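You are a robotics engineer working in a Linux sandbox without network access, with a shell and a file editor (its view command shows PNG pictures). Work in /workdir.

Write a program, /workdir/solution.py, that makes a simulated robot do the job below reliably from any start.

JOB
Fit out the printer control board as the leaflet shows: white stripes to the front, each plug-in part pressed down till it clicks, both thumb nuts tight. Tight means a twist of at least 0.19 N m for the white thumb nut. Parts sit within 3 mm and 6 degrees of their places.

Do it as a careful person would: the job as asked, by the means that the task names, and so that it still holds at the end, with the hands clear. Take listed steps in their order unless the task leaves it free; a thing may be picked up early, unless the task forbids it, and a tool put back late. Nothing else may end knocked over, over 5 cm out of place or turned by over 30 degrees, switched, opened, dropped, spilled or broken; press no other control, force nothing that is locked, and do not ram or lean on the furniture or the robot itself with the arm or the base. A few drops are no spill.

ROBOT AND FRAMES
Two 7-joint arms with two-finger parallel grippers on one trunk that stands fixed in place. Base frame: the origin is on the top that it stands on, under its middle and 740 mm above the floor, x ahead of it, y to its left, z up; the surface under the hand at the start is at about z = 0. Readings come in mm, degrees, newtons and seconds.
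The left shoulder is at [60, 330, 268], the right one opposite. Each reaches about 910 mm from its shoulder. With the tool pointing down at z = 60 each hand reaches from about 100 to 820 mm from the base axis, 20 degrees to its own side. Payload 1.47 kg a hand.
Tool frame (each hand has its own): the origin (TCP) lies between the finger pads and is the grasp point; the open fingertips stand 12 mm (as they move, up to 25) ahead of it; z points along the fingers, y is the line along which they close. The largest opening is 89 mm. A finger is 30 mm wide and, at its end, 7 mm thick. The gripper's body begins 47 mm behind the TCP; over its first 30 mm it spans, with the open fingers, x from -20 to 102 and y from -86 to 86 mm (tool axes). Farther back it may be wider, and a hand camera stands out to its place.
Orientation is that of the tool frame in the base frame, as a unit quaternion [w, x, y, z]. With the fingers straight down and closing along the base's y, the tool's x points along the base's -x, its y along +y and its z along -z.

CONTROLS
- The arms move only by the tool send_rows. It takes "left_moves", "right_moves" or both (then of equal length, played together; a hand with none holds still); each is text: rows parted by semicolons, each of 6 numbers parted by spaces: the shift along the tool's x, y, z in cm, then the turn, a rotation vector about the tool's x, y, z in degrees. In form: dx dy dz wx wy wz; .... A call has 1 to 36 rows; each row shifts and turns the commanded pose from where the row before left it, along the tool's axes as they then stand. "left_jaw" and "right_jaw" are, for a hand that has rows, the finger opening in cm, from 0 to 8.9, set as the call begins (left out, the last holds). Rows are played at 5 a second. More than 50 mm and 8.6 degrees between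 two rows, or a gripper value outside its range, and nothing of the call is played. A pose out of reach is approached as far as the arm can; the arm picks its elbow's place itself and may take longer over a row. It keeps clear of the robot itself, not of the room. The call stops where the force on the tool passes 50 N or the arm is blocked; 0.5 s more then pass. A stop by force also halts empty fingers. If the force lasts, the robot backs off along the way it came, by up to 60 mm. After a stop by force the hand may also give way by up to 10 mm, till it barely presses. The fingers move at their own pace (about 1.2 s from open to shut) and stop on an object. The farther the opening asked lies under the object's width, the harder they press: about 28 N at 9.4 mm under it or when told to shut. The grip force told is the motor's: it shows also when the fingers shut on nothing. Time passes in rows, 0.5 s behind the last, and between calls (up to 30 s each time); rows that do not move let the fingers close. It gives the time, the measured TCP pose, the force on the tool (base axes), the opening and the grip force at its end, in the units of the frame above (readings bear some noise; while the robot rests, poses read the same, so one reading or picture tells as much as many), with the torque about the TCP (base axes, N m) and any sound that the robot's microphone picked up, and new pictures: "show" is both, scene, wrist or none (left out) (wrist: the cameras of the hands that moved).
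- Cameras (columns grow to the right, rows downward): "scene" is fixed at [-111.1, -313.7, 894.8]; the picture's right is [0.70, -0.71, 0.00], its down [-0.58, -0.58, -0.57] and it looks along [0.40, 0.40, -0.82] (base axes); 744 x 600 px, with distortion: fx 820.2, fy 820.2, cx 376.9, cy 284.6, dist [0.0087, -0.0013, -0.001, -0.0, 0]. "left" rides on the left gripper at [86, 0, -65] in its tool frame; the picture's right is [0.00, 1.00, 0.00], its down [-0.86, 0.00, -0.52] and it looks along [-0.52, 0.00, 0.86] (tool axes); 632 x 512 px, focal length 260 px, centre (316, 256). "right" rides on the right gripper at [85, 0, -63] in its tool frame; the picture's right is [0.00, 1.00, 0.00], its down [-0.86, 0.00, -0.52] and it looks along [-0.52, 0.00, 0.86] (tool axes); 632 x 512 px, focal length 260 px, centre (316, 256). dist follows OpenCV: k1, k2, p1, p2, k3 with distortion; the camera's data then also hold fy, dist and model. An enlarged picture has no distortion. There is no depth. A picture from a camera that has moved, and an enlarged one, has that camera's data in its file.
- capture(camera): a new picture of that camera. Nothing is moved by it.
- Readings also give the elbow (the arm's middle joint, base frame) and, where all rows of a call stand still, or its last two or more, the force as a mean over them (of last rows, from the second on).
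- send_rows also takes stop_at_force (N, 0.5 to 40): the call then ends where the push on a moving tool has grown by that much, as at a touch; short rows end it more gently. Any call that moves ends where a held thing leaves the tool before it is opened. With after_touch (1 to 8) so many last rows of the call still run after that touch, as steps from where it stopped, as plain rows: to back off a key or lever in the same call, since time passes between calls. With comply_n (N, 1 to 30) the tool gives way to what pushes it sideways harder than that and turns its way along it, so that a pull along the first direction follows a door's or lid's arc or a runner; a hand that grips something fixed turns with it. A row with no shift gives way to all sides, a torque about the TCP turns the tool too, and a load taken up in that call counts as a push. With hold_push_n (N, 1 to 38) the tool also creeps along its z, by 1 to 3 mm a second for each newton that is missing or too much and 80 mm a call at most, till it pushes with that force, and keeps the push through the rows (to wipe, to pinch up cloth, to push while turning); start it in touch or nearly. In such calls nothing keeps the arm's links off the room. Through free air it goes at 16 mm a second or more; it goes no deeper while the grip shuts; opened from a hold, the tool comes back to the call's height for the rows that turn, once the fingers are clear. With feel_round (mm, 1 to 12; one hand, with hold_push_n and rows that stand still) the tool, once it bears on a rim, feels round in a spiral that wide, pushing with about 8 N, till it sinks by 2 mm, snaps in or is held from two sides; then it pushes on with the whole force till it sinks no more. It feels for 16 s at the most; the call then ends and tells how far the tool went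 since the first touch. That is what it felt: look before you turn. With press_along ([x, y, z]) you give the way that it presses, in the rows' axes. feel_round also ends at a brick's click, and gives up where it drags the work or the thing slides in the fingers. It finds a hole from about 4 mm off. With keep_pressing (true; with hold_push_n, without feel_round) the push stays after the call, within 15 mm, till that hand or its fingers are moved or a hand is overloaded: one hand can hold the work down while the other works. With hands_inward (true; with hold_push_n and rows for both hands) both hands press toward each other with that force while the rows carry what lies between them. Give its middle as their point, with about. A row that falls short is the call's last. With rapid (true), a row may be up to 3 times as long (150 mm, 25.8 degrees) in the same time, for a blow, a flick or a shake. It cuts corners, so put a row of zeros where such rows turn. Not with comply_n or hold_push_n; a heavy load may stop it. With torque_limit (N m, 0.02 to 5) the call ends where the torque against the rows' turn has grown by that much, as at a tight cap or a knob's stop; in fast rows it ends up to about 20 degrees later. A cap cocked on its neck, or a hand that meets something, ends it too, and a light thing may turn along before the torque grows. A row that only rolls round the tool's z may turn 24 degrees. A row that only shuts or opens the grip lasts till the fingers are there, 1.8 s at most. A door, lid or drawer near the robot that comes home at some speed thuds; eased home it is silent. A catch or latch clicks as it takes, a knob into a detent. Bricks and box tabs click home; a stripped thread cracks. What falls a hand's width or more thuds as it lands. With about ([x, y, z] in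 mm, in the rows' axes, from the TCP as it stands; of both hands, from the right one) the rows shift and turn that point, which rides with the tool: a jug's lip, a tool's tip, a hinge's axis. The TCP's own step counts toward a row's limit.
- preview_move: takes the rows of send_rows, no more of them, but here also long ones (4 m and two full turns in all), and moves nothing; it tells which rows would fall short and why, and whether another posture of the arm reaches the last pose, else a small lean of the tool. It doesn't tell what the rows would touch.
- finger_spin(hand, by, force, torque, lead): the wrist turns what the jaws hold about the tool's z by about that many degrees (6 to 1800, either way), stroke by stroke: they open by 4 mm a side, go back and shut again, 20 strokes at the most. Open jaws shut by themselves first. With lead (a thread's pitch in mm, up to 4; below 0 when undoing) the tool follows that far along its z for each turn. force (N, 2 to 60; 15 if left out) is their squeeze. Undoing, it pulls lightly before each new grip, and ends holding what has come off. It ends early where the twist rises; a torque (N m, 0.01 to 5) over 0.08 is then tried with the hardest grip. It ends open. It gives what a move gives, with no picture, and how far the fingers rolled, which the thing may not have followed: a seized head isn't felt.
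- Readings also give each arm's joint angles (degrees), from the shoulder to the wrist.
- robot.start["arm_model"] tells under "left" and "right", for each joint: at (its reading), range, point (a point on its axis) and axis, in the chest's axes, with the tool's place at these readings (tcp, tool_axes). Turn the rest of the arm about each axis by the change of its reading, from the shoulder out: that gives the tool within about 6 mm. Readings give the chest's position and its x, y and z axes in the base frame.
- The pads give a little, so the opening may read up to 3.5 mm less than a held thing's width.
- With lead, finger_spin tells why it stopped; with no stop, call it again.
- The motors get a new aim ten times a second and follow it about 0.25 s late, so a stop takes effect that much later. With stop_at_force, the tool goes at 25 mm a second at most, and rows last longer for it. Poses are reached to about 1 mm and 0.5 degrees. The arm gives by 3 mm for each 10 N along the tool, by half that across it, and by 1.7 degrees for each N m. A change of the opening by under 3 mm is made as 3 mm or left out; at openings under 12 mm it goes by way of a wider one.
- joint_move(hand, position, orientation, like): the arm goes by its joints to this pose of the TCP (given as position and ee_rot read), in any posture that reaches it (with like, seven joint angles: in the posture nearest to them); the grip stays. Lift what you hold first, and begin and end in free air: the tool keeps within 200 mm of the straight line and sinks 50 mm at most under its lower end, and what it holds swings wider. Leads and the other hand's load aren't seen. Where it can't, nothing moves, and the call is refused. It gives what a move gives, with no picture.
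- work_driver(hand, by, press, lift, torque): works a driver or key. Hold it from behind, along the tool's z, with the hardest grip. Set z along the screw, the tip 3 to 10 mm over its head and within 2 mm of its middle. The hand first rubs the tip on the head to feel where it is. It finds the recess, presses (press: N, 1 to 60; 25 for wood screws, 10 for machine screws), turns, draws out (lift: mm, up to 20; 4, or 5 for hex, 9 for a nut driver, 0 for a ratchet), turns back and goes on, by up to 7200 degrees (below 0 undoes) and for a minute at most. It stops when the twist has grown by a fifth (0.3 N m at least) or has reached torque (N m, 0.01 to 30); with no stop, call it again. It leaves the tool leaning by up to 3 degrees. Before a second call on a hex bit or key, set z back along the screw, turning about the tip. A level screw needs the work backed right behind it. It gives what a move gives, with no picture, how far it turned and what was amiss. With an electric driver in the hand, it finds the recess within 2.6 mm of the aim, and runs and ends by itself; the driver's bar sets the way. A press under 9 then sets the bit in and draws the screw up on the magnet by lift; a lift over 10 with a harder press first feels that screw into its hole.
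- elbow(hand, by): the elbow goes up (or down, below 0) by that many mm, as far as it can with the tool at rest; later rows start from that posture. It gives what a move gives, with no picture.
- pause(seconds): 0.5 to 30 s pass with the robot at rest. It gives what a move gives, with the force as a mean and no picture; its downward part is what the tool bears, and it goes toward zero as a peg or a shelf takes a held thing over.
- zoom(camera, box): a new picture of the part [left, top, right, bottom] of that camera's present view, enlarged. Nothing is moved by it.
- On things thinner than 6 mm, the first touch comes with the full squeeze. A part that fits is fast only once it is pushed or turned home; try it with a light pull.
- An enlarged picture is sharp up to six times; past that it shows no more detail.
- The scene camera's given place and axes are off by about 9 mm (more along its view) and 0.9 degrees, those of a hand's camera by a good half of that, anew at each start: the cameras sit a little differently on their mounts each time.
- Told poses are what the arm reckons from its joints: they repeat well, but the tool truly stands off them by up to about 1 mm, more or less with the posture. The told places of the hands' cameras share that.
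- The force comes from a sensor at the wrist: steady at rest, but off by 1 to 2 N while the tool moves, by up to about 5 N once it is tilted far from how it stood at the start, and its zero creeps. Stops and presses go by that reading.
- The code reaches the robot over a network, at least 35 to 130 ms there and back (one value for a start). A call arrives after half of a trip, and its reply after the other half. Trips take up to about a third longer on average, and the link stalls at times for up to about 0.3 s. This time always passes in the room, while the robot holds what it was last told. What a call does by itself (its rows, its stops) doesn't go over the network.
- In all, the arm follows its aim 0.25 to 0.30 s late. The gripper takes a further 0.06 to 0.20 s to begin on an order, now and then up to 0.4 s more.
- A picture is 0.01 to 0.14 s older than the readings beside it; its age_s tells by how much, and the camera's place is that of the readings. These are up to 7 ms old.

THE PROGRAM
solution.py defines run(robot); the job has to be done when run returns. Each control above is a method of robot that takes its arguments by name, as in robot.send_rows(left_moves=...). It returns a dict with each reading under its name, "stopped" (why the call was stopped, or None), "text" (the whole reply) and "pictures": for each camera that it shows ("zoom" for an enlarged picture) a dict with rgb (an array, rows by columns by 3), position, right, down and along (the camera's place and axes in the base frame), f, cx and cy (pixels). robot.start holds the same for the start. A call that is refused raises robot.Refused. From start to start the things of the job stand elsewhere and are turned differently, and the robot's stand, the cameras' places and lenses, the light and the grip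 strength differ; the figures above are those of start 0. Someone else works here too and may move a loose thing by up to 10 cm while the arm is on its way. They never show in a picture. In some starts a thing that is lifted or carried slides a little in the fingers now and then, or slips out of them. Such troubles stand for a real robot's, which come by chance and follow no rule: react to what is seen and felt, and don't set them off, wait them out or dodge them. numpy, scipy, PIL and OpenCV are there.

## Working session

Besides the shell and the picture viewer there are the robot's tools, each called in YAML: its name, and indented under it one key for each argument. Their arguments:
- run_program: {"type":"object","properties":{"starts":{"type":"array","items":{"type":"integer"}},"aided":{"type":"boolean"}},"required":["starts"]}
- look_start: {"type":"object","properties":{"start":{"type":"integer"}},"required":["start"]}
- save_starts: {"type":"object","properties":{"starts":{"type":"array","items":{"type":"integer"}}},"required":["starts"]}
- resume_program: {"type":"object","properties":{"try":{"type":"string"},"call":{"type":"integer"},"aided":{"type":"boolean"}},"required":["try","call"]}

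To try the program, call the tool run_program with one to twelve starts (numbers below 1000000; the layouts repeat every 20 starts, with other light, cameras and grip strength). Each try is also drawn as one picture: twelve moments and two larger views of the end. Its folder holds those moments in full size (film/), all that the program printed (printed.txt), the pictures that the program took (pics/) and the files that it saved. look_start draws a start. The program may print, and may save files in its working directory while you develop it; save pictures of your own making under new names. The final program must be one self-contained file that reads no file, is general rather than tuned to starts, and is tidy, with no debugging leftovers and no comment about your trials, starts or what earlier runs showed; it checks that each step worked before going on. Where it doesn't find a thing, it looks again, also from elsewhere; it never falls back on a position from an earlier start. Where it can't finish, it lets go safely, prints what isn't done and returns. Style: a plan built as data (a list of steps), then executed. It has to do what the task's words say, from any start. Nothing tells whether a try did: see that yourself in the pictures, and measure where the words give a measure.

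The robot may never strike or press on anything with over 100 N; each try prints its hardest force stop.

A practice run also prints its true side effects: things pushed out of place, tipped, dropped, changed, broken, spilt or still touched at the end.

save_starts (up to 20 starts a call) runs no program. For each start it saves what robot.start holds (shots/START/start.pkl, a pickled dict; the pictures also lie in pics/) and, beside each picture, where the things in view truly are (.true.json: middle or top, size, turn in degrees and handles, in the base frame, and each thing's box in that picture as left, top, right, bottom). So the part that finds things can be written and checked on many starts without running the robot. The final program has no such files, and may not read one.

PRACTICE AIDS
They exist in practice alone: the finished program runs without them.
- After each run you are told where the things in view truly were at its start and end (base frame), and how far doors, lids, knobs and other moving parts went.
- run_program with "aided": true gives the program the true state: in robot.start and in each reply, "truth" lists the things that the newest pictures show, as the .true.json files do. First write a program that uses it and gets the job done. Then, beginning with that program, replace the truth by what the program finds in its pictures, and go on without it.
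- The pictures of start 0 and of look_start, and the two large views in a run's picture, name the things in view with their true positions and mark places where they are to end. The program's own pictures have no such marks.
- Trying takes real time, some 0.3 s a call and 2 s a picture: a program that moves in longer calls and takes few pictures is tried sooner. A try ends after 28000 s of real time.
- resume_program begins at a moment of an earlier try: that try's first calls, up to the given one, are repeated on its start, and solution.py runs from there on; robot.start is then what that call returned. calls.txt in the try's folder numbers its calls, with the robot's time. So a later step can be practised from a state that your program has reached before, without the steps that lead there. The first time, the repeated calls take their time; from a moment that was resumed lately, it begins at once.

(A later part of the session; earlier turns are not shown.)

run_program:
  starts: [0]
  aided: true

```text
start 0: the program ran to its end; ended at 1 s after 10 calls; force stops 0; side effects: none; picture: runs/002_start0/film.png
truly, at the start (base frame, mm): orange fan bridge middle [482.0, -112.0, 8.0], turned 99.0 degrees; green motor driver middle [220.0, 358.0, 7.0], turned 115.0 degrees; green motor driver middle [475.0, 210.0, 7.0], turned -136.0 degrees; green motor driver middle [197.0, 116.0, 7.0], turned 124.0 degrees; purple motor driver middle [229.0, 268.0, 7.0], turned 44.0 degrees; purple motor driver middle [331.0, 261.0, 7.0], turned 2.0 degrees; blue radio module middle [461.0, 280.0, 7.0], turned -16.0 degrees; red fuse middle [232.0, -41.0, 3.0], turned -88.0 degrees; blue fuse middle [180.0, -181.0, 3.0], turned -35.0 degrees; wide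 terminal block middle [350.0, -211.0, 6.0], turned -106.0 degrees; narrow terminal block middle [289.0, 41.0, 6.0], turned 67.0 degrees; white thumb nut middle [474.0, 41.0, 8.0], turned -113.0 degrees; white thumb nut middle [372.0, -80.0, 8.0], turned -63.0 degrees; white plug holder middle [290.0, -120.0, 5.0], turned -90.0 degrees; clogged drive shaft middle [305.0, -330.0, 39.0], turned -90.0 degrees; orange shaft holder middle [305.0, -330.0, 8.0], turned -90.0 degrees
truly, at the end (base frame, mm): orange fan bridge middle [482.0, -112.0, 8.0], turned 99.0 degrees; green motor driver middle [220.0, 358.0, 7.0], turned 115.0 degrees; green motor driver middle [475.0, 210.0, 7.0], turned -136.0 degrees; green motor driver middle [197.0, 116.0, 7.0], turned 124.0 degrees; purple motor driver middle [229.0, 268.0, 7.0], turned 44.0 degrees; purple motor driver middle [331.0, 261.0, 7.0], turned 2.0 degrees; blue radio module middle [461.0, 280.0, 7.0], turned -16.0 degrees; red fuse middle [232.0, -41.0, 3.0], turned -88.0 degrees; blue fuse middle [180.0, -181.0, 3.0], turned -35.0 degrees; wide terminal block middle [350.0, -211.0, 6.0], turned -106.0 degrees; narrow terminal block middle [289.0, 41.0, 6.0], turned 67.0 degrees; white thumb nut middle [474.0, 41.0, 8.0], turned -113.0 degrees; white thumb nut middle [372.0, -80.0, 8.0], turned -63.0 degrees; white plug holder middle [290.0, -120.0, 5.0], turned -90.0 degrees; clogged drive shaft middle [305.0, -330.0, 39.0], turned -90.0 degrees; orange shaft holder middle [305.0, -330.0, 8.0], turned -90.0 degrees
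 -200.0, 'cy': 1320.7, 'age_s': 0.092} 0.5168085098266602 None
[500, 10, 660, 140] (603, 744, 3) {'position': array([-111.1, -313.7,  894.8]), 'right': array([ 0.7033, -0.7109,  0.    ]), 'down': array([-0.5849, -0.5786, -0.5684]), 'along': array([ 0.4041,  0.3998, -0.8227]), 'f': 3809.8, 'cx': -569.9, 'cy': 1272.7, 'age_s': 0.075} 0.4837651252746582 None
[420, 30, 560, 150] (603, 744, 3) {'position': array([-111.1, -313.7,  894.8]), 'right': array([ 0.7033, -0.7109,  0.    ]), 'down': array([-0.5849, -0.5786, -0.5684]), 'along': array([ 0.4041,  0.3998, -0.8227]), 'f': 4129.4, 'cx': -197.0, 'cy': 1279.6, 'age_s': 0.069} 0.4622533321380615 None
[510, 160, 660, 280] (603, 744, 3) {'position': array([-111.1, -313.7,  894.8]), 'right': array([ 0.7033, -0.7109,  0.    ]), 'down': array([-0.5849, -0.5786, -0.5684]), 'along': array([ 0.4041,  0.3998, -0.8227]), 'f': 4073.7, 'cx': -660.7, 'cy': 621.6, 'age_s': 0.119} 0.5215022563934326 None
[330, 200, 510, 360] (603, 744, 3) {'position': array([-111.1, -313.7,  894.8]), 'right': array([ 0.7033, -0.7109,  0.    ]), 'down': array([-0.5849, -0.5786, -0.5684]), 'along': array([ 0.4041,  0.3998, -0.8227]), 'f': 3090.5, 'cx': 209.6, 'cy': 318.5, 'age_s': 0.113} 0.5642058849334717 None
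[430, 350, 580, 480] (603, 744, 3) {'position': array([-111.1, -313.7,  894.8]), 'right': array([ 0.7033, -0.7109,  0.    ]), 'down': array([-0.5849, -0.5786, -0.5684]), 'along': array([ 0.4041,  0.3998, -0.8227]), 'f': 3802.4, 'cx': -221.8, 'cy': -303.3, 'age_s': 0.096} 0.4955573081970215 None
4.64 times; it has an f, cx and cy of its own
dict_keys(['stopped', 'text', '4.64 times; it has an f, cx and cy of its own', 'truth', 'pictures'])
[120, 270, 420, 500] (512, 632, 3) {'position': array([266. , 168.5, 392. ]), 'right': array([-0.0018,  1.    ,  0.0019]), 'down': array([8.537e-01, 6.000e-04, 5.207e-01]), 'along': array([ 0.5207,  0.0026, -0.8537]), 'f': 548.7, 'cx': 412.9, 'cy': -15.8, 'age_s': 0.019}
[160, 110, 350, 230] (512, 632, 3) {'position': array([266. , 168.5, 392. ]), 'right': array([-0.0018,  1.    ,  0.0019]), 'down': array([8.538e-01, 6.000e-04, 5.207e-01]), 'along': array([ 0.5207,  0.0026, -0.8538]), 'f': 866.3, 'cx': 518.9, 'cy': 542.1, 'age_s': 0.036}
[240, 0, 300, 60] (512, 632, 3) {'position': array([266. , 168.5, 392. ]), 'right': array([-0.0018,  1.    ,  0.0019]), 'down': array([8.538e-01, 6.000e-04, 5.206e-01]), 'along': array([ 0.5207,  0.0026, -0.8538]), 'f': 2222.5, 'cx': 708.5, 'cy': 2184.5, 'age_s': 0.019}
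```

```bash
cd /workdir; ls -R runs | head -70; head -c 1200 runs/002_start0/printed.txt; cat runs/002_start0/calls.txt
```

```text
runs:
002_start0

runs/002_start0:
calls.txt
film
film.png
pics
printed.txt
solution.py

runs/002_start0/film:
00_0s.png
01_0s.png
02_0s.png
03_0s.png
04_0s.png
05_0s.png
06_1s.png
07_1s.png
08_1s.png
09_1s.png
10_1s.png
11_1s.png

runs/002_start0/pics:
000_left.json
000_left.png
000_right.json
000_right.png
000_scene.json
000_scene.png
001_zoom.json
001_zoom.png
002_zoom.json
002_zoom.png
003_zoom.json
003_zoom.png
004_zoom.json
004_zoom.png
005_zoom.json
005_zoom.png
006_zoom.json
006_zoom.png
007_zoom.json
007_zoom.png
008_zoom.json
008_zoom.png
009_zoom.json
009_zoom.png
010_zoom.json
010_zoom.png
/workdir/runs/002_start0 ['Refused', 'start']
[{'name': 'orange fan bridge', 'centre': [482.0, -112.0, 8.0], 'size': [202.0, 44.0, 15.0], 'yaw': 99.0, 'tilt': 0, 'foot_top_z': [0.0, 15.0]}, {'name': 'green motor driver', 'centre': [220.0, 358.0, 7.0], 'size': [15.0, 20.0, 22.0], 'yaw': 115.0, 'tilt': 101, 'foot_top_z': [-2.0, 17.0]}, {'name': 'green motor driver', 'centre': [475.0, 210.0, 7.0], 'size': [15.0, 20.0, 22.0], 'yaw': -136.0, 'tilt': 101, 'foot_top_z': [-2.0, 17.0]}, {'name': 'green motor driver', 'centre': [197.0, 116.0, 7.0], 'size': [15.0, 20.0, 22.0], 'yaw': 124.0, 'tilt': 101, 'foot_top_z': [-2.0, 17.0]}, {'name': 'purple motor driver', 'centre': [229.0, 268.0, 7.0], 'size': [15.0, 20.0, 22.0], 'yaw': 44.0, 'tilt': 101, 'foot_top_z': [-2.0, 17.0]}, {'name': 'purple motor driver', 'centre': [331.0, 261.0, 7.0], 'size': [15.0, 20.0, 22.0], 'yaw': 2.0, 'tilt': 101, 'foot_top_z': [-2.0, 17.0]}, {'name': 'blue radio module', 'centre': [461.0, 280.0, 7.0], 'size': [23.0, 25.0, 14.0], 'yaw': -16.0, 'tilt': 0, 'foot_top_z': [0.0, 15.0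]}, {'name': 'red fuse', 'centre': [232.0, -41.0, 3.0], 'size': [19.0, 5.0, 19.0], 'yaw': -88.0, 'tilt': 90, 'foot_top_z': [0.0, 5.0]}, {'name1 0.1 s zoom
2 0.1 s zoom
3 0.2 s zoom
4 0.2 s zoom
5 0.3 s zoom
6 0.3 s zoom
7 0.4 s zoom
8 0.5 s zoom
9 0.5 s zoom
10 0.6 s zoom
```

```bash
cd /workdir; cat > dev/mont.py <<'E'
import sys
from PIL import Image, ImageDraw
import os
out=sys.argv[1]; cols=int(sys.argv[2]); sc=float(sys.argv[3]); fs=sys.argv[4:]
ims=[Image.open(f).convert('RGB') for f in fs]
ims=[i.resize((int(i.width*sc),int(i.height*sc)),Image.LANCZOS) if sc!=1 else i for i in ims]
w=max(i.width for i in ims); h=max(i.height for i in ims)
rows=(len(ims)+cols-1)//cols
M=Image.new('RGB',(w*cols,h*rows))
for k,i in enumerate(ims):
    d=ImageDraw.Draw(i); n=os.path.basename(fs[k])[:-4]; d.rectangle([0,0,6*len(n)+4,12],fill='black'); d.text((2,0),n,fill='yellow')
    M.paste(i,((k%cols)*w,(k//cols)*h))
M.save(out)
E
P=runs/002_start0/pics; python3 dev/mont.py view/a.png 2 1 $P/003_zoom.png $P/004_zoom.png $P/006_zoom.png $P/007_zoom.png
```

```text
(no output)
```

View /workdir/view/a.png

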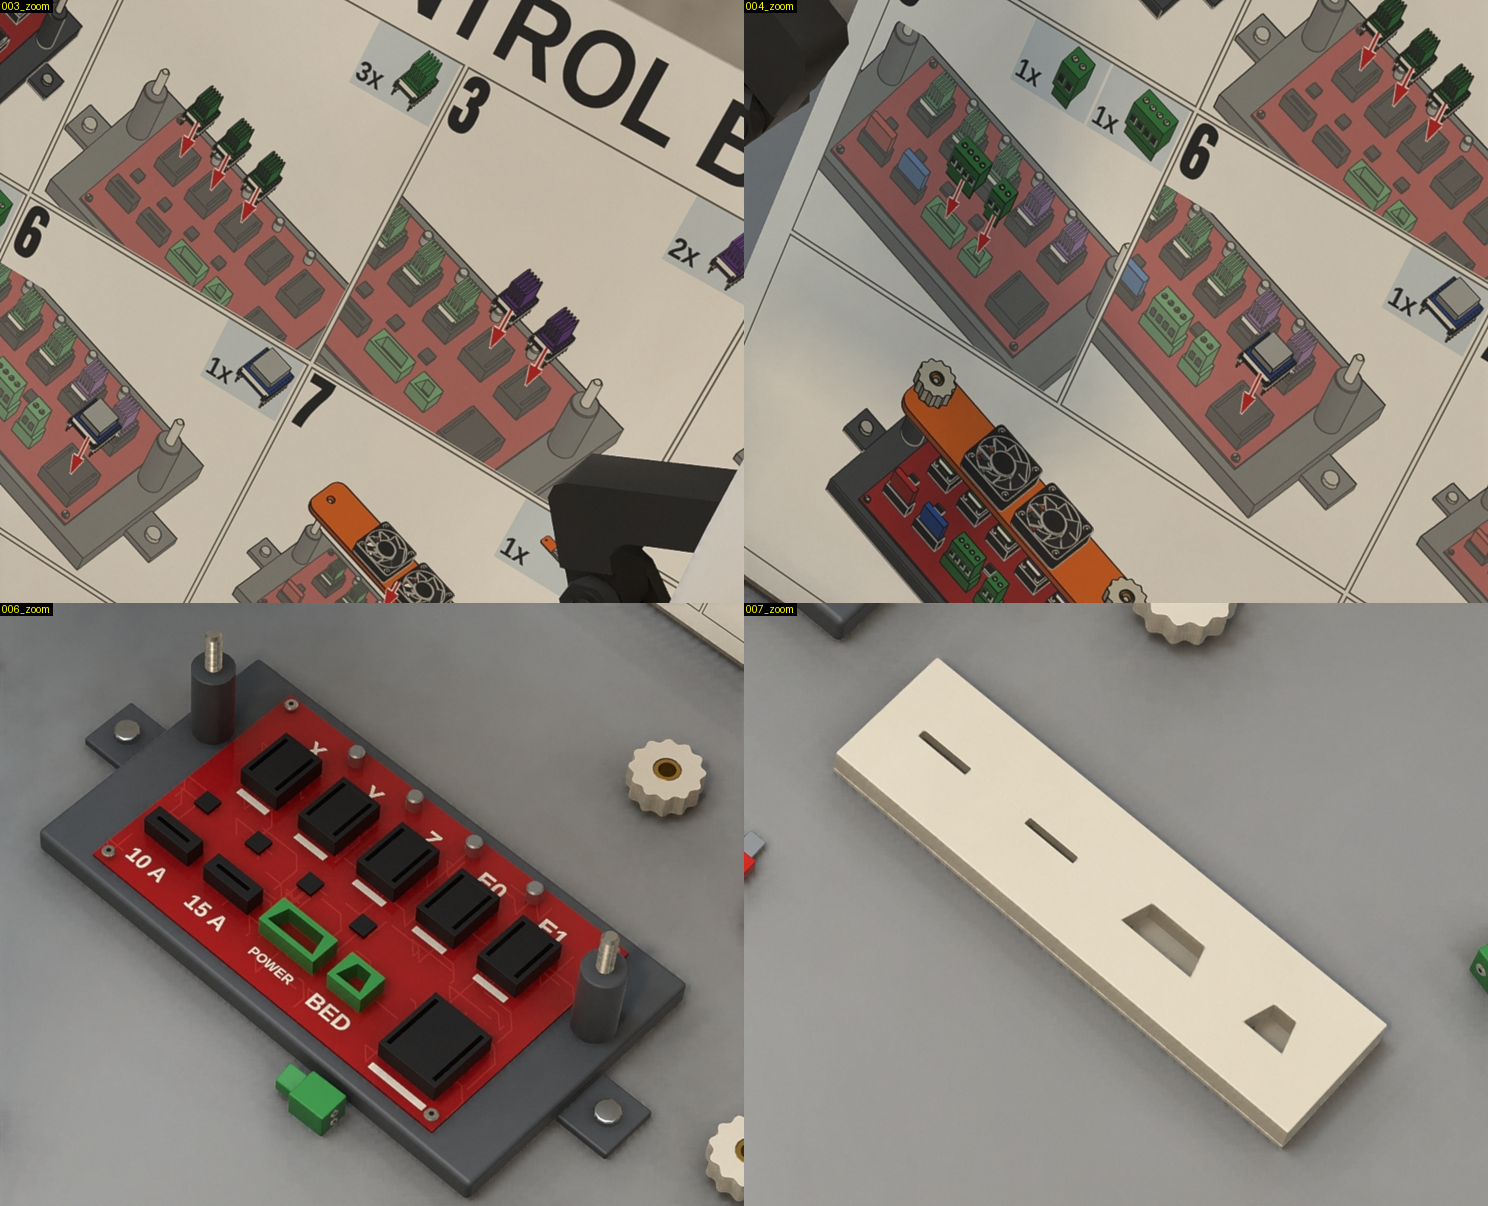

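```bash
cd /workdir; cat > dev/lib0.py <<'E'
import numpy as np, time, pickle
from scipy.spatial.transform import Rotation as Rot
def rot(axis,deg): 
    a=np.asarray({'x':[1,0,0],'y':[0,1,0],'z':[0,0,1]}[axis] if isinstance(axis,str) else axis,float)
    return Rot.from_rotvec(a/np.linalg.norm(a)*np.radians(deg)).as_matrix()
DOWN=np.diag([-1.,1,-1])
def pose(r,h):
    q=r[h+'_ee_rot']; return np.array(r[h+'_position'],float),Rot.from_quat([q[1],q[2],q[3],q[0]]).as_matrix()
def rows(p,R,ways,step=45,turn=8):
    out=[]
    for P,Q in ways:
        P=np.asarray(P,float)
        w=Rot.from_matrix(R.T@Q).as_rotvec()
        n=int(max(1,np.ceil(np.linalg.norm(P-p)/step),np.ceil(np.degrees(np.linalg.norm(w))/turn)))
        d=(P-p)/n; dR=Rot.from_rotvec(w/n).as_matrix()
        for i in range(n):
            out.append(np.r_[R.T@d/10,np.degrees(w/n)]); R=R@dR
        p=P
    return out
def fmt(rs): return '; '.join(' '.join('%.4f'%v for v in r) for r in rs)
class Bot:
    def __init__(s,robot):
        s.r=robot; s.last=robot.start; s.n=0; s.pics=[]
    def pose(s,h): return pose(s.last,h)
    def send(s,h,rs,jaw=None,**kw):
        for i in range(0,len(rs),36):
            a={h+'_moves':fmt(rs[i:i+36])}
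            if jaw is not None: a[h+'_jaw']=jaw/10
            s.last=s.r.send_rows(**a,**kw)
            if s.last['stopped']: print('STOP',s.last['stopped']); break
        return s.last
    def go(s,h,*ways,jaw=None,step=45,turn=8,**kw):
        p,R=s.pose(h); r=s.send(h,rows(p,R,ways,step,turn),jaw,**kw)
        p,R=s.pose(h)
        print(h,'err',np.round(p-ways[-1][0],1),round(np.degrees(Rot.from_matrix(R.T@ways[-1][1]).magnitude()),2),'t',r['clock'],r[h+'_joint angles'])
        return r
    def cap(s,h):
        return s.r.capture(camera=h)['pictures'][h]
    def zoom(s,h,X,half):
        """half: half-width in mm"""
        p,R=s.pose(h)
        c=p+R@np.array([86,0,-65.]); A=R@np.array([[0,-.856,-.518],[1,0,0],[0,-.518,.856]])
        v=A.T@(np.asarray(X,float)-c); u=316+260.4*v[0]/v[2]; w=256+260.4*v[1]/v[2]; k=half*260.4/v[2]
        box=[int(max(0,u-k)),int(max(0,w-k*.81)),int(min(632,u+k)),int(min(512,w+k*.81))]
        pic=s.r.zoom(camera=h,box=box)['pictures']['zoom']; pic['tool']=(p,R); pic['hand']=h
        s.pics.append(pic); return pic
def look_pose(X,yaw,elev,dist):
    """tool pose that puts X on the camera axis; camera looks along azimuth yaw, elev degrees down"""
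    R=rot('z',yaw)@rot('y',elev-58.8)@DOWN
    a=R@np.array([-.518,0,.856])
    c=np.asarray(X,float)-a*dist
    return c-R@np.array([86,0,-65.]),R
E
cat > solution.py <<'E'
import sys; sys.path.insert(0,'/workdir/dev')
from lib0 import *
def run(robot):
    b=Bot(robot)
    T={}
    for t in robot.start['truth']: T.setdefault(t['name'],[]).append(np.array(t['centre']))
    def views(h,X,vs,half=22):
        for yaw,elev,d in vs:
            p,R=look_pose(X,yaw,elev,d)
            r=b.go(h,(p,R))
            b.zoom(h,X,half)
    b.go('right',([400,-300,300],DOWN))
    print(b.last['text'])
    for X in (T['purple motor driver'][1],T['purple motor driver'][0],T['green motor driver'][2],T['blue radio module'][0]):
        views('left',X,[(0,75,190),(60,55,200),(-60,55,200)],half=26)
    b.go('left',([400,300,300],DOWN))
    for X in (T['narrow terminal block'][0],T['red fuse'][0],T['wide terminal block'][0],T['white thumb nut'][1]):
        views('right',X,[(0,75,190),(60,55,200),(-60,55,200)],half=26)
    pickle.dump(b.pics,open('pics.pkl','wb'))
E
```

```text
(no output)
```

run_program:
  starts: [0]
  aided: true

```text
start 0: the program ran to its end; ended at 67 s after 50 calls; force stops 0; side effects: none; picture: runs/003_start0/film.png
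truly, at the start (base frame, mm): orange fan bridge middle [482.0, -112.0, 8.0], turned 99.0 degrees; green motor driver middle [220.0, 358.0, 7.0], turned 115.0 degrees; green motor driver middle [475.0, 210.0, 7.0], turned -136.0 degrees; green motor driver middle [197.0, 116.0, 7.0], turned 124.0 degrees; purple motor driver middle [229.0, 268.0, 7.0], turned 44.0 degrees; purple motor driver middle [331.0, 261.0, 7.0], turned 2.0 degrees; blue radio module middle [461.0, 280.0, 7.0], turned -16.0 degrees; red fuse middle [232.0, -41.0, 3.0], turned -88.0 degrees; blue fuse middle [180.0, -181.0, 3.0], turned -35.0 degrees; wide terminal block middle [350.0, -211.0, 6.0], turned -106.0 degrees; narrow terminal block middle [289.0, 41.0, 6.0], turned 67.0 degrees; white thumb nut middle [474.0, 41.0, 8.0], turned -113.0 degrees; white thumb nut middle [372.0, -80.0, 8.0], turned -63.0 degrees; white plug holder middle [290.0, -120.0, 5.0], turned -90.0 degrees; clogged drive shaft middle [305.0, -330.0, 39.0], turned -90.0 degrees; orange shaft holder middle [305.0, -330.0, 8.0], turned -90.0 degrees
truly, at the end (base frame, mm): orange fan bridge middle [482.0, -112.0, 8.0], turned 99.0 degrees; green motor driver middle [220.0, 358.0, 7.0], turned 115.0 degrees; green motor driver middle [475.0, 210.0, 7.0], turned -136.0 degrees; green motor driver middle [197.0, 116.0, 7.0], turned 124.0 degrees; purple motor driver middle [229.0, 268.0, 7.0], turned 44.0 degrees; purple motor driver middle [331.0, 261.0, 7.0], turned 2.0 degrees; blue radio module middle [461.0, 280.0, 7.0], turned -16.0 degrees; red fuse middle [232.0, -41.0, 3.0], turned -88.0 degrees; blue fuse middle [180.0, -181.0, 3.0], turned -35.0 degrees; wide terminal block middle [350.0, -211.0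, 6.0], turned -106.0 degrees; narrow terminal block middle [289.0, 41.0, 6.0], turned 67.0 degrees; white thumb nut middle [474.0, 41.0, 8.0], turned -113.0 degrees; white thumb nut middle [372.0, -80.0, 8.0], turned -63.0 degrees; white plug holder middle [290.0, -120.0, 5.0], turned -90.0 degrees; teal filament spool middle [365.0, 435.0, 84.0], turned 0.0 degrees; clogged drive shaft middle [305.0, -330.0, 39.0], turned -90.0 degrees
]
right_width: 88.8
right_grasp_force: 0.1
right_joint angles: [68.2, -44.1, -45.5, 129.1, -29.7, 85.6, -145.6]
right_elbow: [29.1, -509.1, 503.9]
right joints allow a turn about the tool's z of: [360.0, -80.0]
chest position: [0.0, 0.1, 268.1]
chest axes: [[1.0, -0.0001, 0.0], [0.0001, 1.0, 0.0], [0.0, 0.0, 1.0]]
left err [-0.3  1.   0.6] 0.29 t 3.1 [62.8, -15.5, -51.6, 147.6, -9.5, 58.6, -160.2]
left err [ 0.7 -0.4 -0.4] 0.35 t 5.3 [42.4, -31.3, -23.0, 164.6, -22.0, 46.2, -81.7]
left err [-0.2 -0.6  0.6] 0.27 t 9.3 [82.9, -99.7, -68.8, 161.2, -73.1, 101.9, -175.5]
left err [-0.   0.3 -0.3] 0.59 t 11.5 [85.1, -84.4, -70.1, 160.4, -54.4, 97.8, -111.7]
left err [-0.3  0.5 -0. ] 0.42 t 13.9 [72.6, -80.8, -47.0, 176.8, -49.7, 85.2, -49.9]
left err [  0.1 -22.1   0.1] 62.86 t 16.1 [69.7, -101.0, -53.7, 179.0, -57.1, 100.3, -108.9]
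left err [ 0.3 -1.  -0.9] 0.38 t 17.5 [121.4, -71.3, -75.3, 153.8, -52.3, 78.8, -87.3]
left err [-0.5  0.2  1.3] 0.37 t 19.8 [119.7, -50.6, -57.4, 160.9, -48.8, 65.6, -17.9]
left err [ 0.3  0.7 -0. ] 0.27 t 23.4 [114.4, -85.1, -62.0, 169.8, -64.4, 87.1, -134.7]
left err [-0.1  0.2  0.2] 0.26 t 25.8 [115.5, -74.0, -85.8, 115.8, -61.2, 97.1, -128.0]
left err [-0.8  0.1 -0.5] 0.24 t 28.0 [103.2, -64.1, -80.5, 137.3, -68.8, 79.1, -59.2]
left err [ 0.9 -2.1  0.3] 6.35 t 31.8 [102.3, -104.2, -70.9, 137.3, -85.9, 109.6, -175.6]
left err [-1.1 -1.   0.4] 0.4 t 33.8 [103.7, -77.5, -48.7, 124.6, -53.8, 114.2, -118.9]
right err [ 0.4 -0.6 -0.7] 0.16 t 36.6 [96.2, 18.4, -47.8, 121.3, 29.6, 61.1, -149.3]
right err [-0.7  0.   1. ] 0.37 t 38.9 [122.7, -6.7, -64.9, 142.3, -9.3, 37.1, -175.1]
right err [ 0.5 -0.5 -0.5] 0.41 t 42.7 [123.0, 14.3, -61.9, 129.0, 12.4, 46.7, -66.8]
right err [0.3 0.8 0.3] 0.66 t 44.9 [120.1, -12.1, -69.8, 144.1, 2.1, 50.1, -130.3]
right err [-0.4 -0.1  0.5] 0.36 t 47.1 [107.4, -33.1, -52.1, 159.4, -37.7, 45.2, -152.6]
right err [ 0.8  0.2 -0.9] 0.33 t 50.7 [94.7, -11.3, -31.0, 148.9, -12.7, 44.1, -46.1]
right err [ 0.1 -0.1  1.3] 0.26 t 52.9 [100.4, -25.5, -81.0, 141.0, -21.4, 61.1, -143.1]
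right err [-0.4  0.4  0.4] 0.49 t 55.1 [85.0, -65.3, -68.5, 158.6, -62.2, 70.5, -175.4]
right err [-0.6 -0.  -1.3] 0.34 t 58.9 [84.6, -34.1, -57.5, 155.6, -41.4, 53.1, -59.7]
right err [0.6 0.8 0.4] 0.29 t 61.1 [139.5, -41.5, -99.1, 123.9, -32.7, 66.9, -119.9]
right err [-0.  -0.6 -0.1] 0.65 t 63.4 [117.6, -49.3, -78.5, 144.5, -58.0, 59.9, -161.1]
right err [ 0.8 -0.5 -0.2] 0.43 t 67.2 [130.2, -14.5, -85.9, 137.9, -25.0, 47.4, -57.5]
```

```bash
cd /workdir; ls runs; cat runs/003*/printed.txt
```

```text
002_start0
003_start0
right err [-0.7 -0.6 -0.4] 0.28 t 1.2 [68.2, -44.1, -45.5, 129.1, -29.7, 85.6, -145.6]
clock: 1.2
left_position: [353.3, 167.7, 326.6]
left_ee_rot: [0.002, -0.001, 1.0, 0.0]
left_wrist_force: [0.1, -0.2, -0.1]
left_ft_torque: [0.02, 0.01, 0.0]
left_width: 88.8
left_grasp_force: 0.0
left_joint angles: [64.0, -32.3, -26.2, 126.9, -13.9, 82.8, -136.8]
left_elbow: [30.0, 445.0, 541.2]
right_position: [399.3, -300.6, 299.6]
right_ee_rot: [0.001, -0.001, 1.0, 0.002]
right_wrist_force: [0.0, -0.2, -0.3]
right_ft_torque: [0.02, 0.01, 0.01]
right_width: 88.8
right_grasp_force: 0.1
right_joint angles: [68.2, -44.1, -45.5, 129.1, -29.7, 85.6, -145.6]
right_elbow: [29.1, -509.1, 503.9]
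right joints allow a turn about the tool's z of: [360.0, -80.0]
chest position: [0.0, 0.1, 268.1]
chest axes: [[1.0, -0.0001, 0.0], [0.0001, 1.0, 0.0], [0.0, 0.0, 1.0]]
left err [-0.3  1.   0.6] 0.29 t 3.1 [62.8, -15.5, -51.6, 147.6, -9.5, 58.6, -160.2]
left err [ 0.7 -0.4 -0.4] 0.35 t 5.3 [42.4, -31.3, -23.0, 164.6, -22.0, 46.2, -81.7]
left err [-0.2 -0.6  0.6] 0.27 t 9.3 [82.9, -99.7, -68.8, 161.2, -73.1, 101.9, -175.5]
left err [-0.   0.3 -0.3] 0.59 t 11.5 [85.1, -84.4, -70.1, 160.4, -54.4, 97.8, -111.7]
left err [-0.3  0.5 -0. ] 0.42 t 13.9 [72.6, -80.8, -47.0, 176.8, -49.7, 85.2, -49.9]
left err [  0.1 -22.1   0.1] 62.86 t 16.1 [69.7, -101.0, -53.7, 179.0, -57.1, 100.3, -108.9]
left err [ 0.3 -1.  -0.9] 0.38 t 17.5 [121.4, -71.3, -75.3, 153.8, -52.3, 78.8, -87.3]
left err [-0.5  0.2  1.3] 0.37 t 19.8 [119.7, -50.6, -57.4, 160.9, -48.8, 65.6, -17.9]
left err [ 0.3  0.7 -0. ] 0.27 t 23.4 [114.4, -85.1, -62.0, 169.8, -64.4, 87.1, -134.7]
left err [-0.1  0.2  0.2] 0.26 t 25.8 [115.5, -74.0, -85.8, 115.8, -61.2, 97.1, -128.0]
left err [-0.8  0.1 -0.5] 0.24 t 28.0 [103.2, -64.1, -80.5, 137.3, -68.8, 79.1, -59.2]
left err [ 0.9 -2.1  0.3] 6.35 t 31.8 [102.3, -104.2, -70.9, 137.3, -85.9, 109.6, -175.6]
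left err [-1.1 -1.   0.4] 0.4 t 33.8 [103.7, -77.5, -48.7, 124.6, -53.8, 114.2, -118.9]
right err [ 0.4 -0.6 -0.7] 0.16 t 36.6 [96.2, 18.4, -47.8, 121.3, 29.6, 61.1, -149.3]
right err [-0.7  0.   1. ] 0.37 t 38.9 [122.7, -6.7, -64.9, 142.3, -9.3, 37.1, -175.1]
right err [ 0.5 -0.5 -0.5] 0.41 t 42.7 [123.0, 14.3, -61.9, 129.0, 12.4, 46.7, -66.8]
right err [0.3 0.8 0.3] 0.66 t 44.9 [120.1, -12.1, -69.8, 144.1, 2.1, 50.1, -130.3]
right err [-0.4 -0.1  0.5] 0.36 t 47.1 [107.4, -33.1, -52.1, 159.4, -37.7, 45.2, -152.6]
right err [ 0.8  0.2 -0.9] 0.33 t 50.7 [94.7, -11.3, -31.0, 148.9, -12.7, 44.1, -46.1]
right err [ 0.1 -0.1  1.3] 0.26 t 52.9 [100.4, -25.5, -81.0, 141.0, -21.4, 61.1, -143.1]
right err [-0.4  0.4  0.4] 0.49 t 55.1 [85.0, -65.3, -68.5, 158.6, -62.2, 70.5, -175.4]
right err [-0.6 -0.  -1.3] 0.34 t 58.9 [84.6, -34.1, -57.5, 155.6, -41.4, 53.1, -59.7]
right err [0.6 0.8 0.4] 0.29 t 61.1 [139.5, -41.5, -99.1, 123.9, -32.7, 66.9, -119.9]
right err [-0.  -0.6 -0.1] 0.65 t 63.4 [117.6, -49.3, -78.5, 144.5, -58.0, 59.9, -161.1]
right err [ 0.8 -0.5 -0.2] 0.43 t 67.2 [130.2, -14.5, -85.9, 137.9, -25.0, 47.4, -57.5]
```

```bash
cd /workdir; P=runs/003_start0/pics; ls $P/*zoom.png | wc -l; python3 dev/mont.py view/a.png 3 0.85 $(ls $P/*zoom.png | head -12);  python3 dev/mont.py view/b.png 3 0.85 $(ls $P/*zoom.png | tail -12)
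```

```text
24
```

View /workdir/view/a.png

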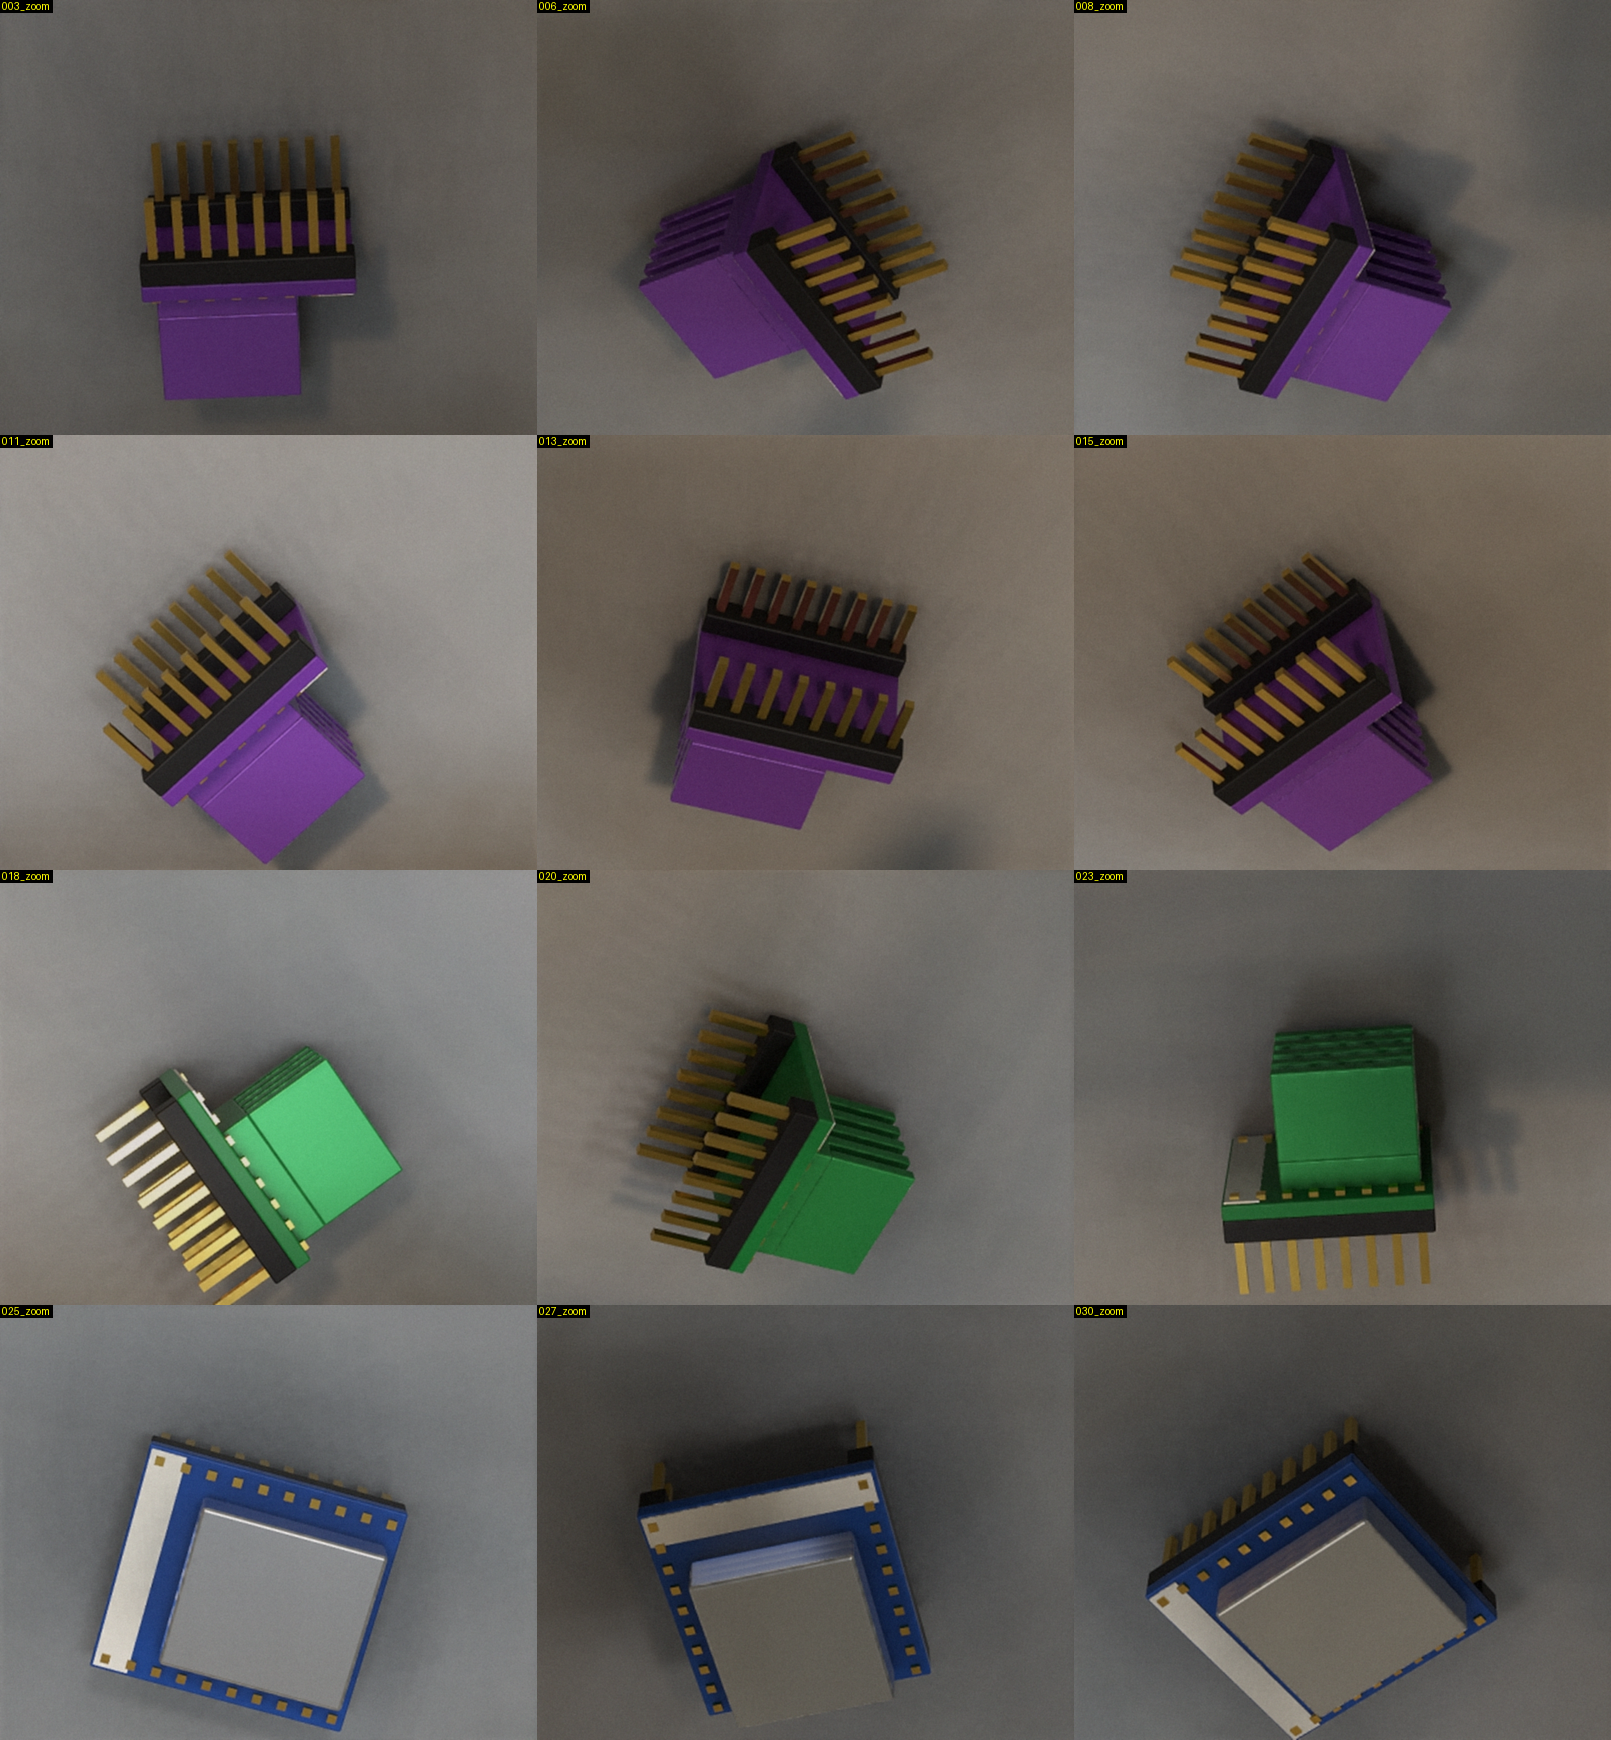

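View /workdir/view/b.png

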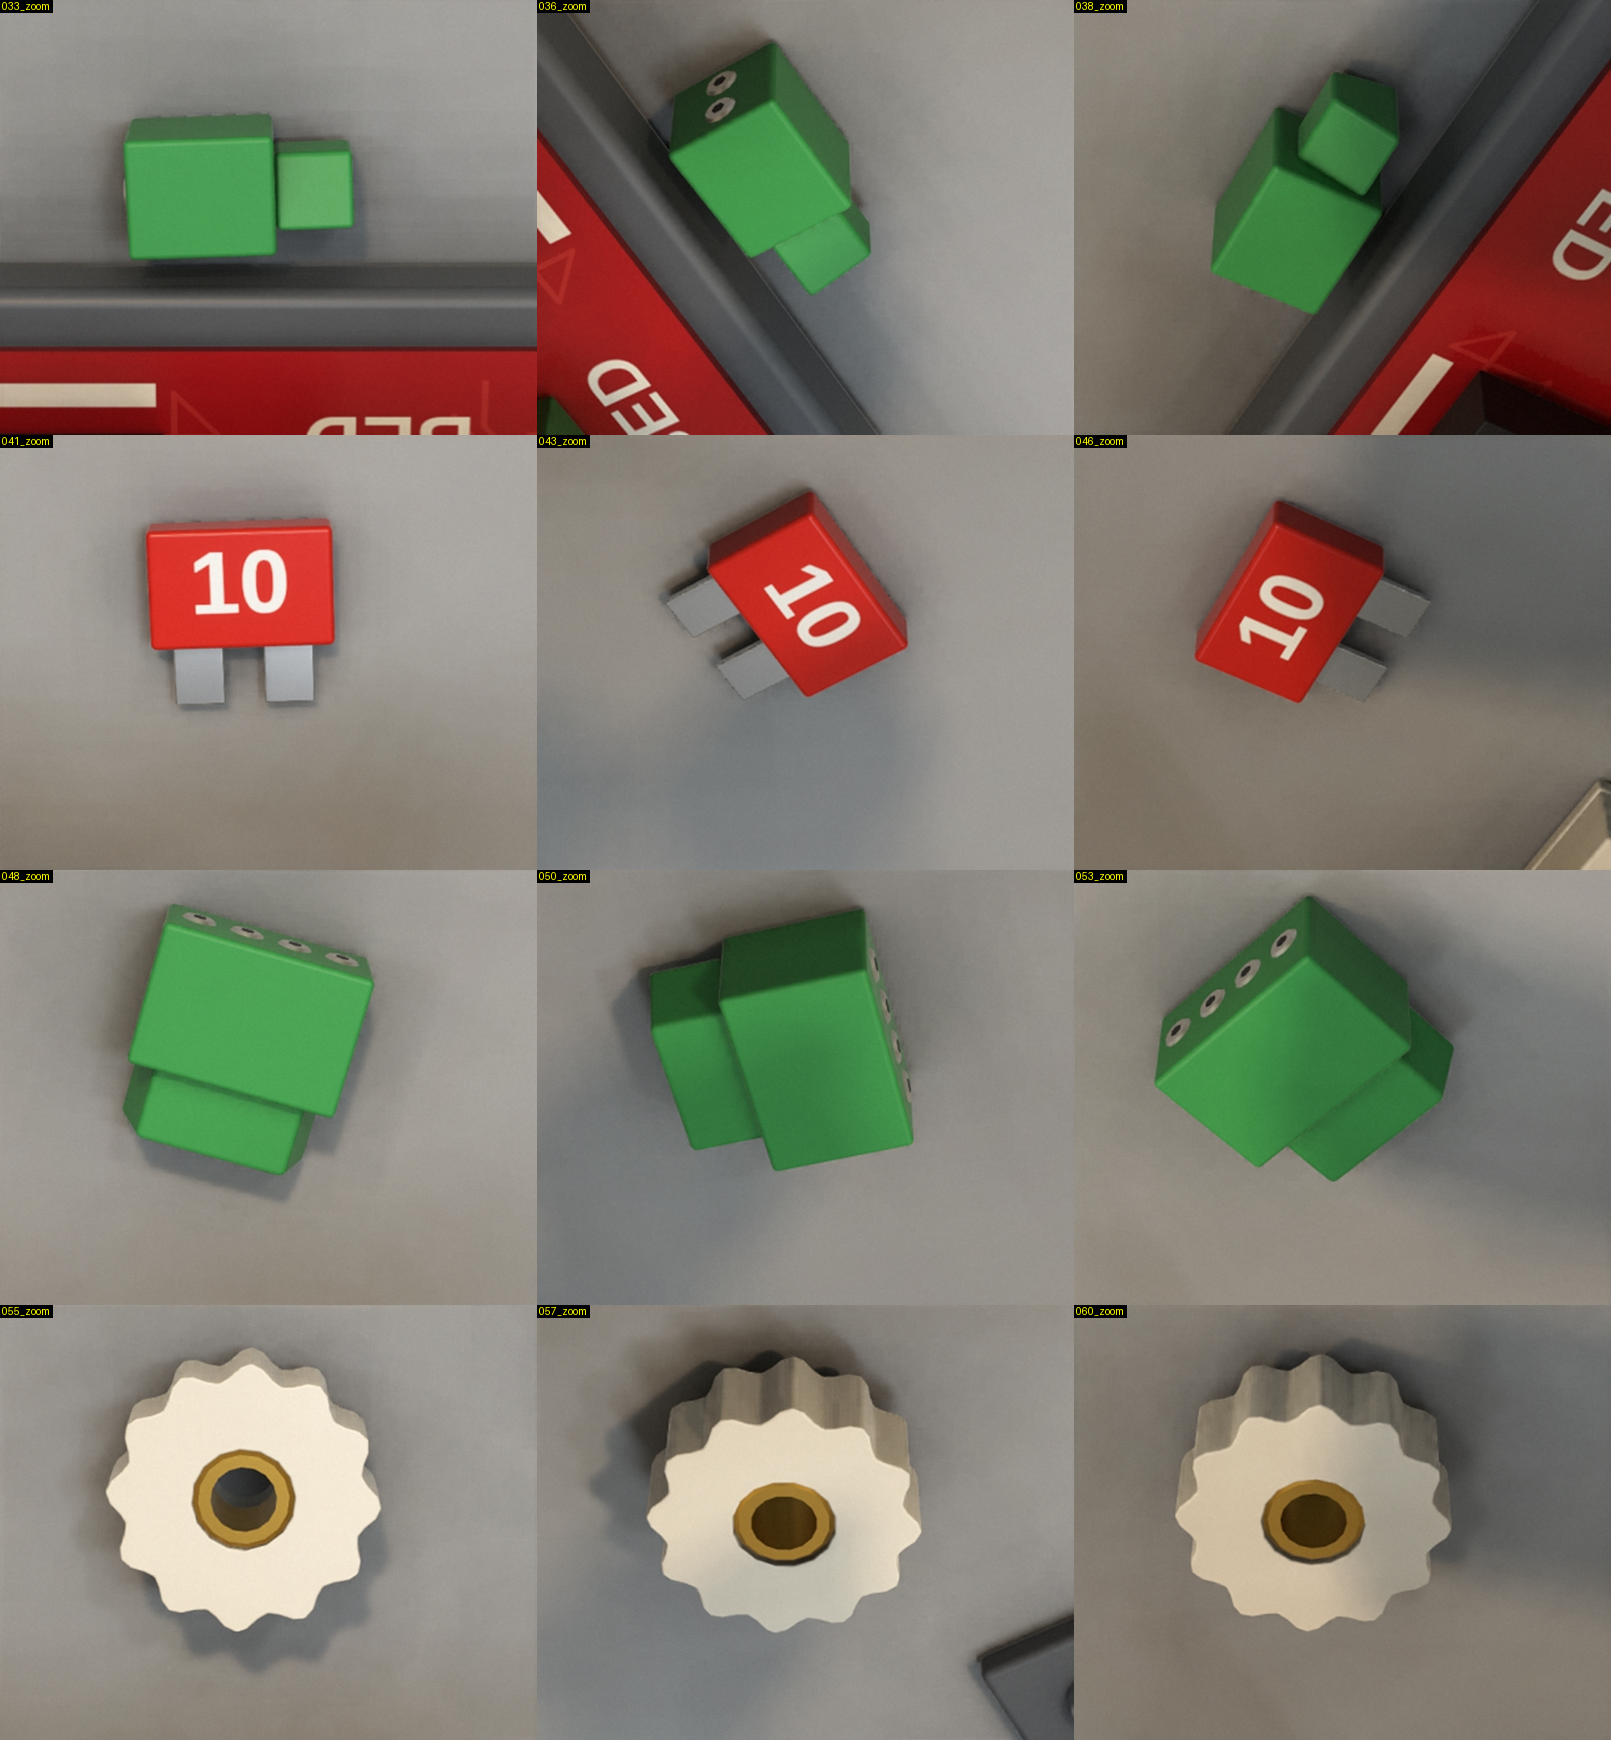

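```bash
cd /workdir; cat > solution.py <<'E'
import sys; sys.path.insert(0,'/workdir/dev')
from lib0 import *
def run(robot):
    b=Bot(robot)
    def views(h,X,vs,targets):
        for yaw,elev,d in vs:
            p,R=look_pose(X,yaw,elev,d)
            r=b.go(h,(p,R))
            for Y,half in targets: b.zoom(h,Y,half)
    b.go('right',([400,-330,300],DOWN))
    B=np.array([365,80,15.])
    tg=[(B,125),(B+[0,50,0],62),(B+[0,-50,0],62)]
    views('left',B,[(0,90,270),(0,58,270),(50,58,270),(90,58,270),(135,65,270),(180,70,270)],tg)
    b.go('left',([400,150,300],rot('z',90)@DOWN),([400,330,300],DOWN))
    views('right',B,[(0,90,270),(0,58,270),(-50,58,270),(-90,58,270),(-135,65,270)],tg)
    X=np.array([482,-112,8.])
    views('right',X,[(-90,58,260),(0,45,260),(0,90,260)],[(X,125)])
    views('right',X,[(-170,62,260)],[(X,125)])
    X=np.array([372,-80,8.])
    views('right',X,[(-90,50,230),(-20,35,230)],[(X,25)])
    # fine moves
    b.go('right',([350,-150,200],DOWN))
    p0,R0=b.pose('right'); print(p0)
    for d in ([0,0,0],[0,0,0],[.02,0,0],[.02,0,0],[.02,0,0],[.02,0,0],[0,0,0],[-.02,0,0],[-.02,0,0],[-.02,0,0],[0,.05,0],[0,.05,0],[0,-.05,0],[0,-.05,0],[0,0,.1],[0,0,-.1],[1,0,0],[-1,0,0],[0,1,0],[0,-1,0],[0,0,1],[0,0,-1]):
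        r=b.send('right',[np.r_[d,0,0,0]]); print(d,np.round(b.pose('right')[0]-p0,2),r['right_ee_rot'],r['right_wrist_force'],r['clock'])
    for i in range(3):
        r=robot.pause(seconds=1); print(np.round(np.array(r['right_position'])-p0,2),r['right_ee_rot'])
    print(r['text'])
    print(robot.preview_move(right_moves='0 0 10 0 0 0; 0 0 0 0 0 -120; 50 0 0 0 0 0'))
    pickle.dump(b.pics,open('pics.pkl','wb'))
E
```

```text
(no output)
```

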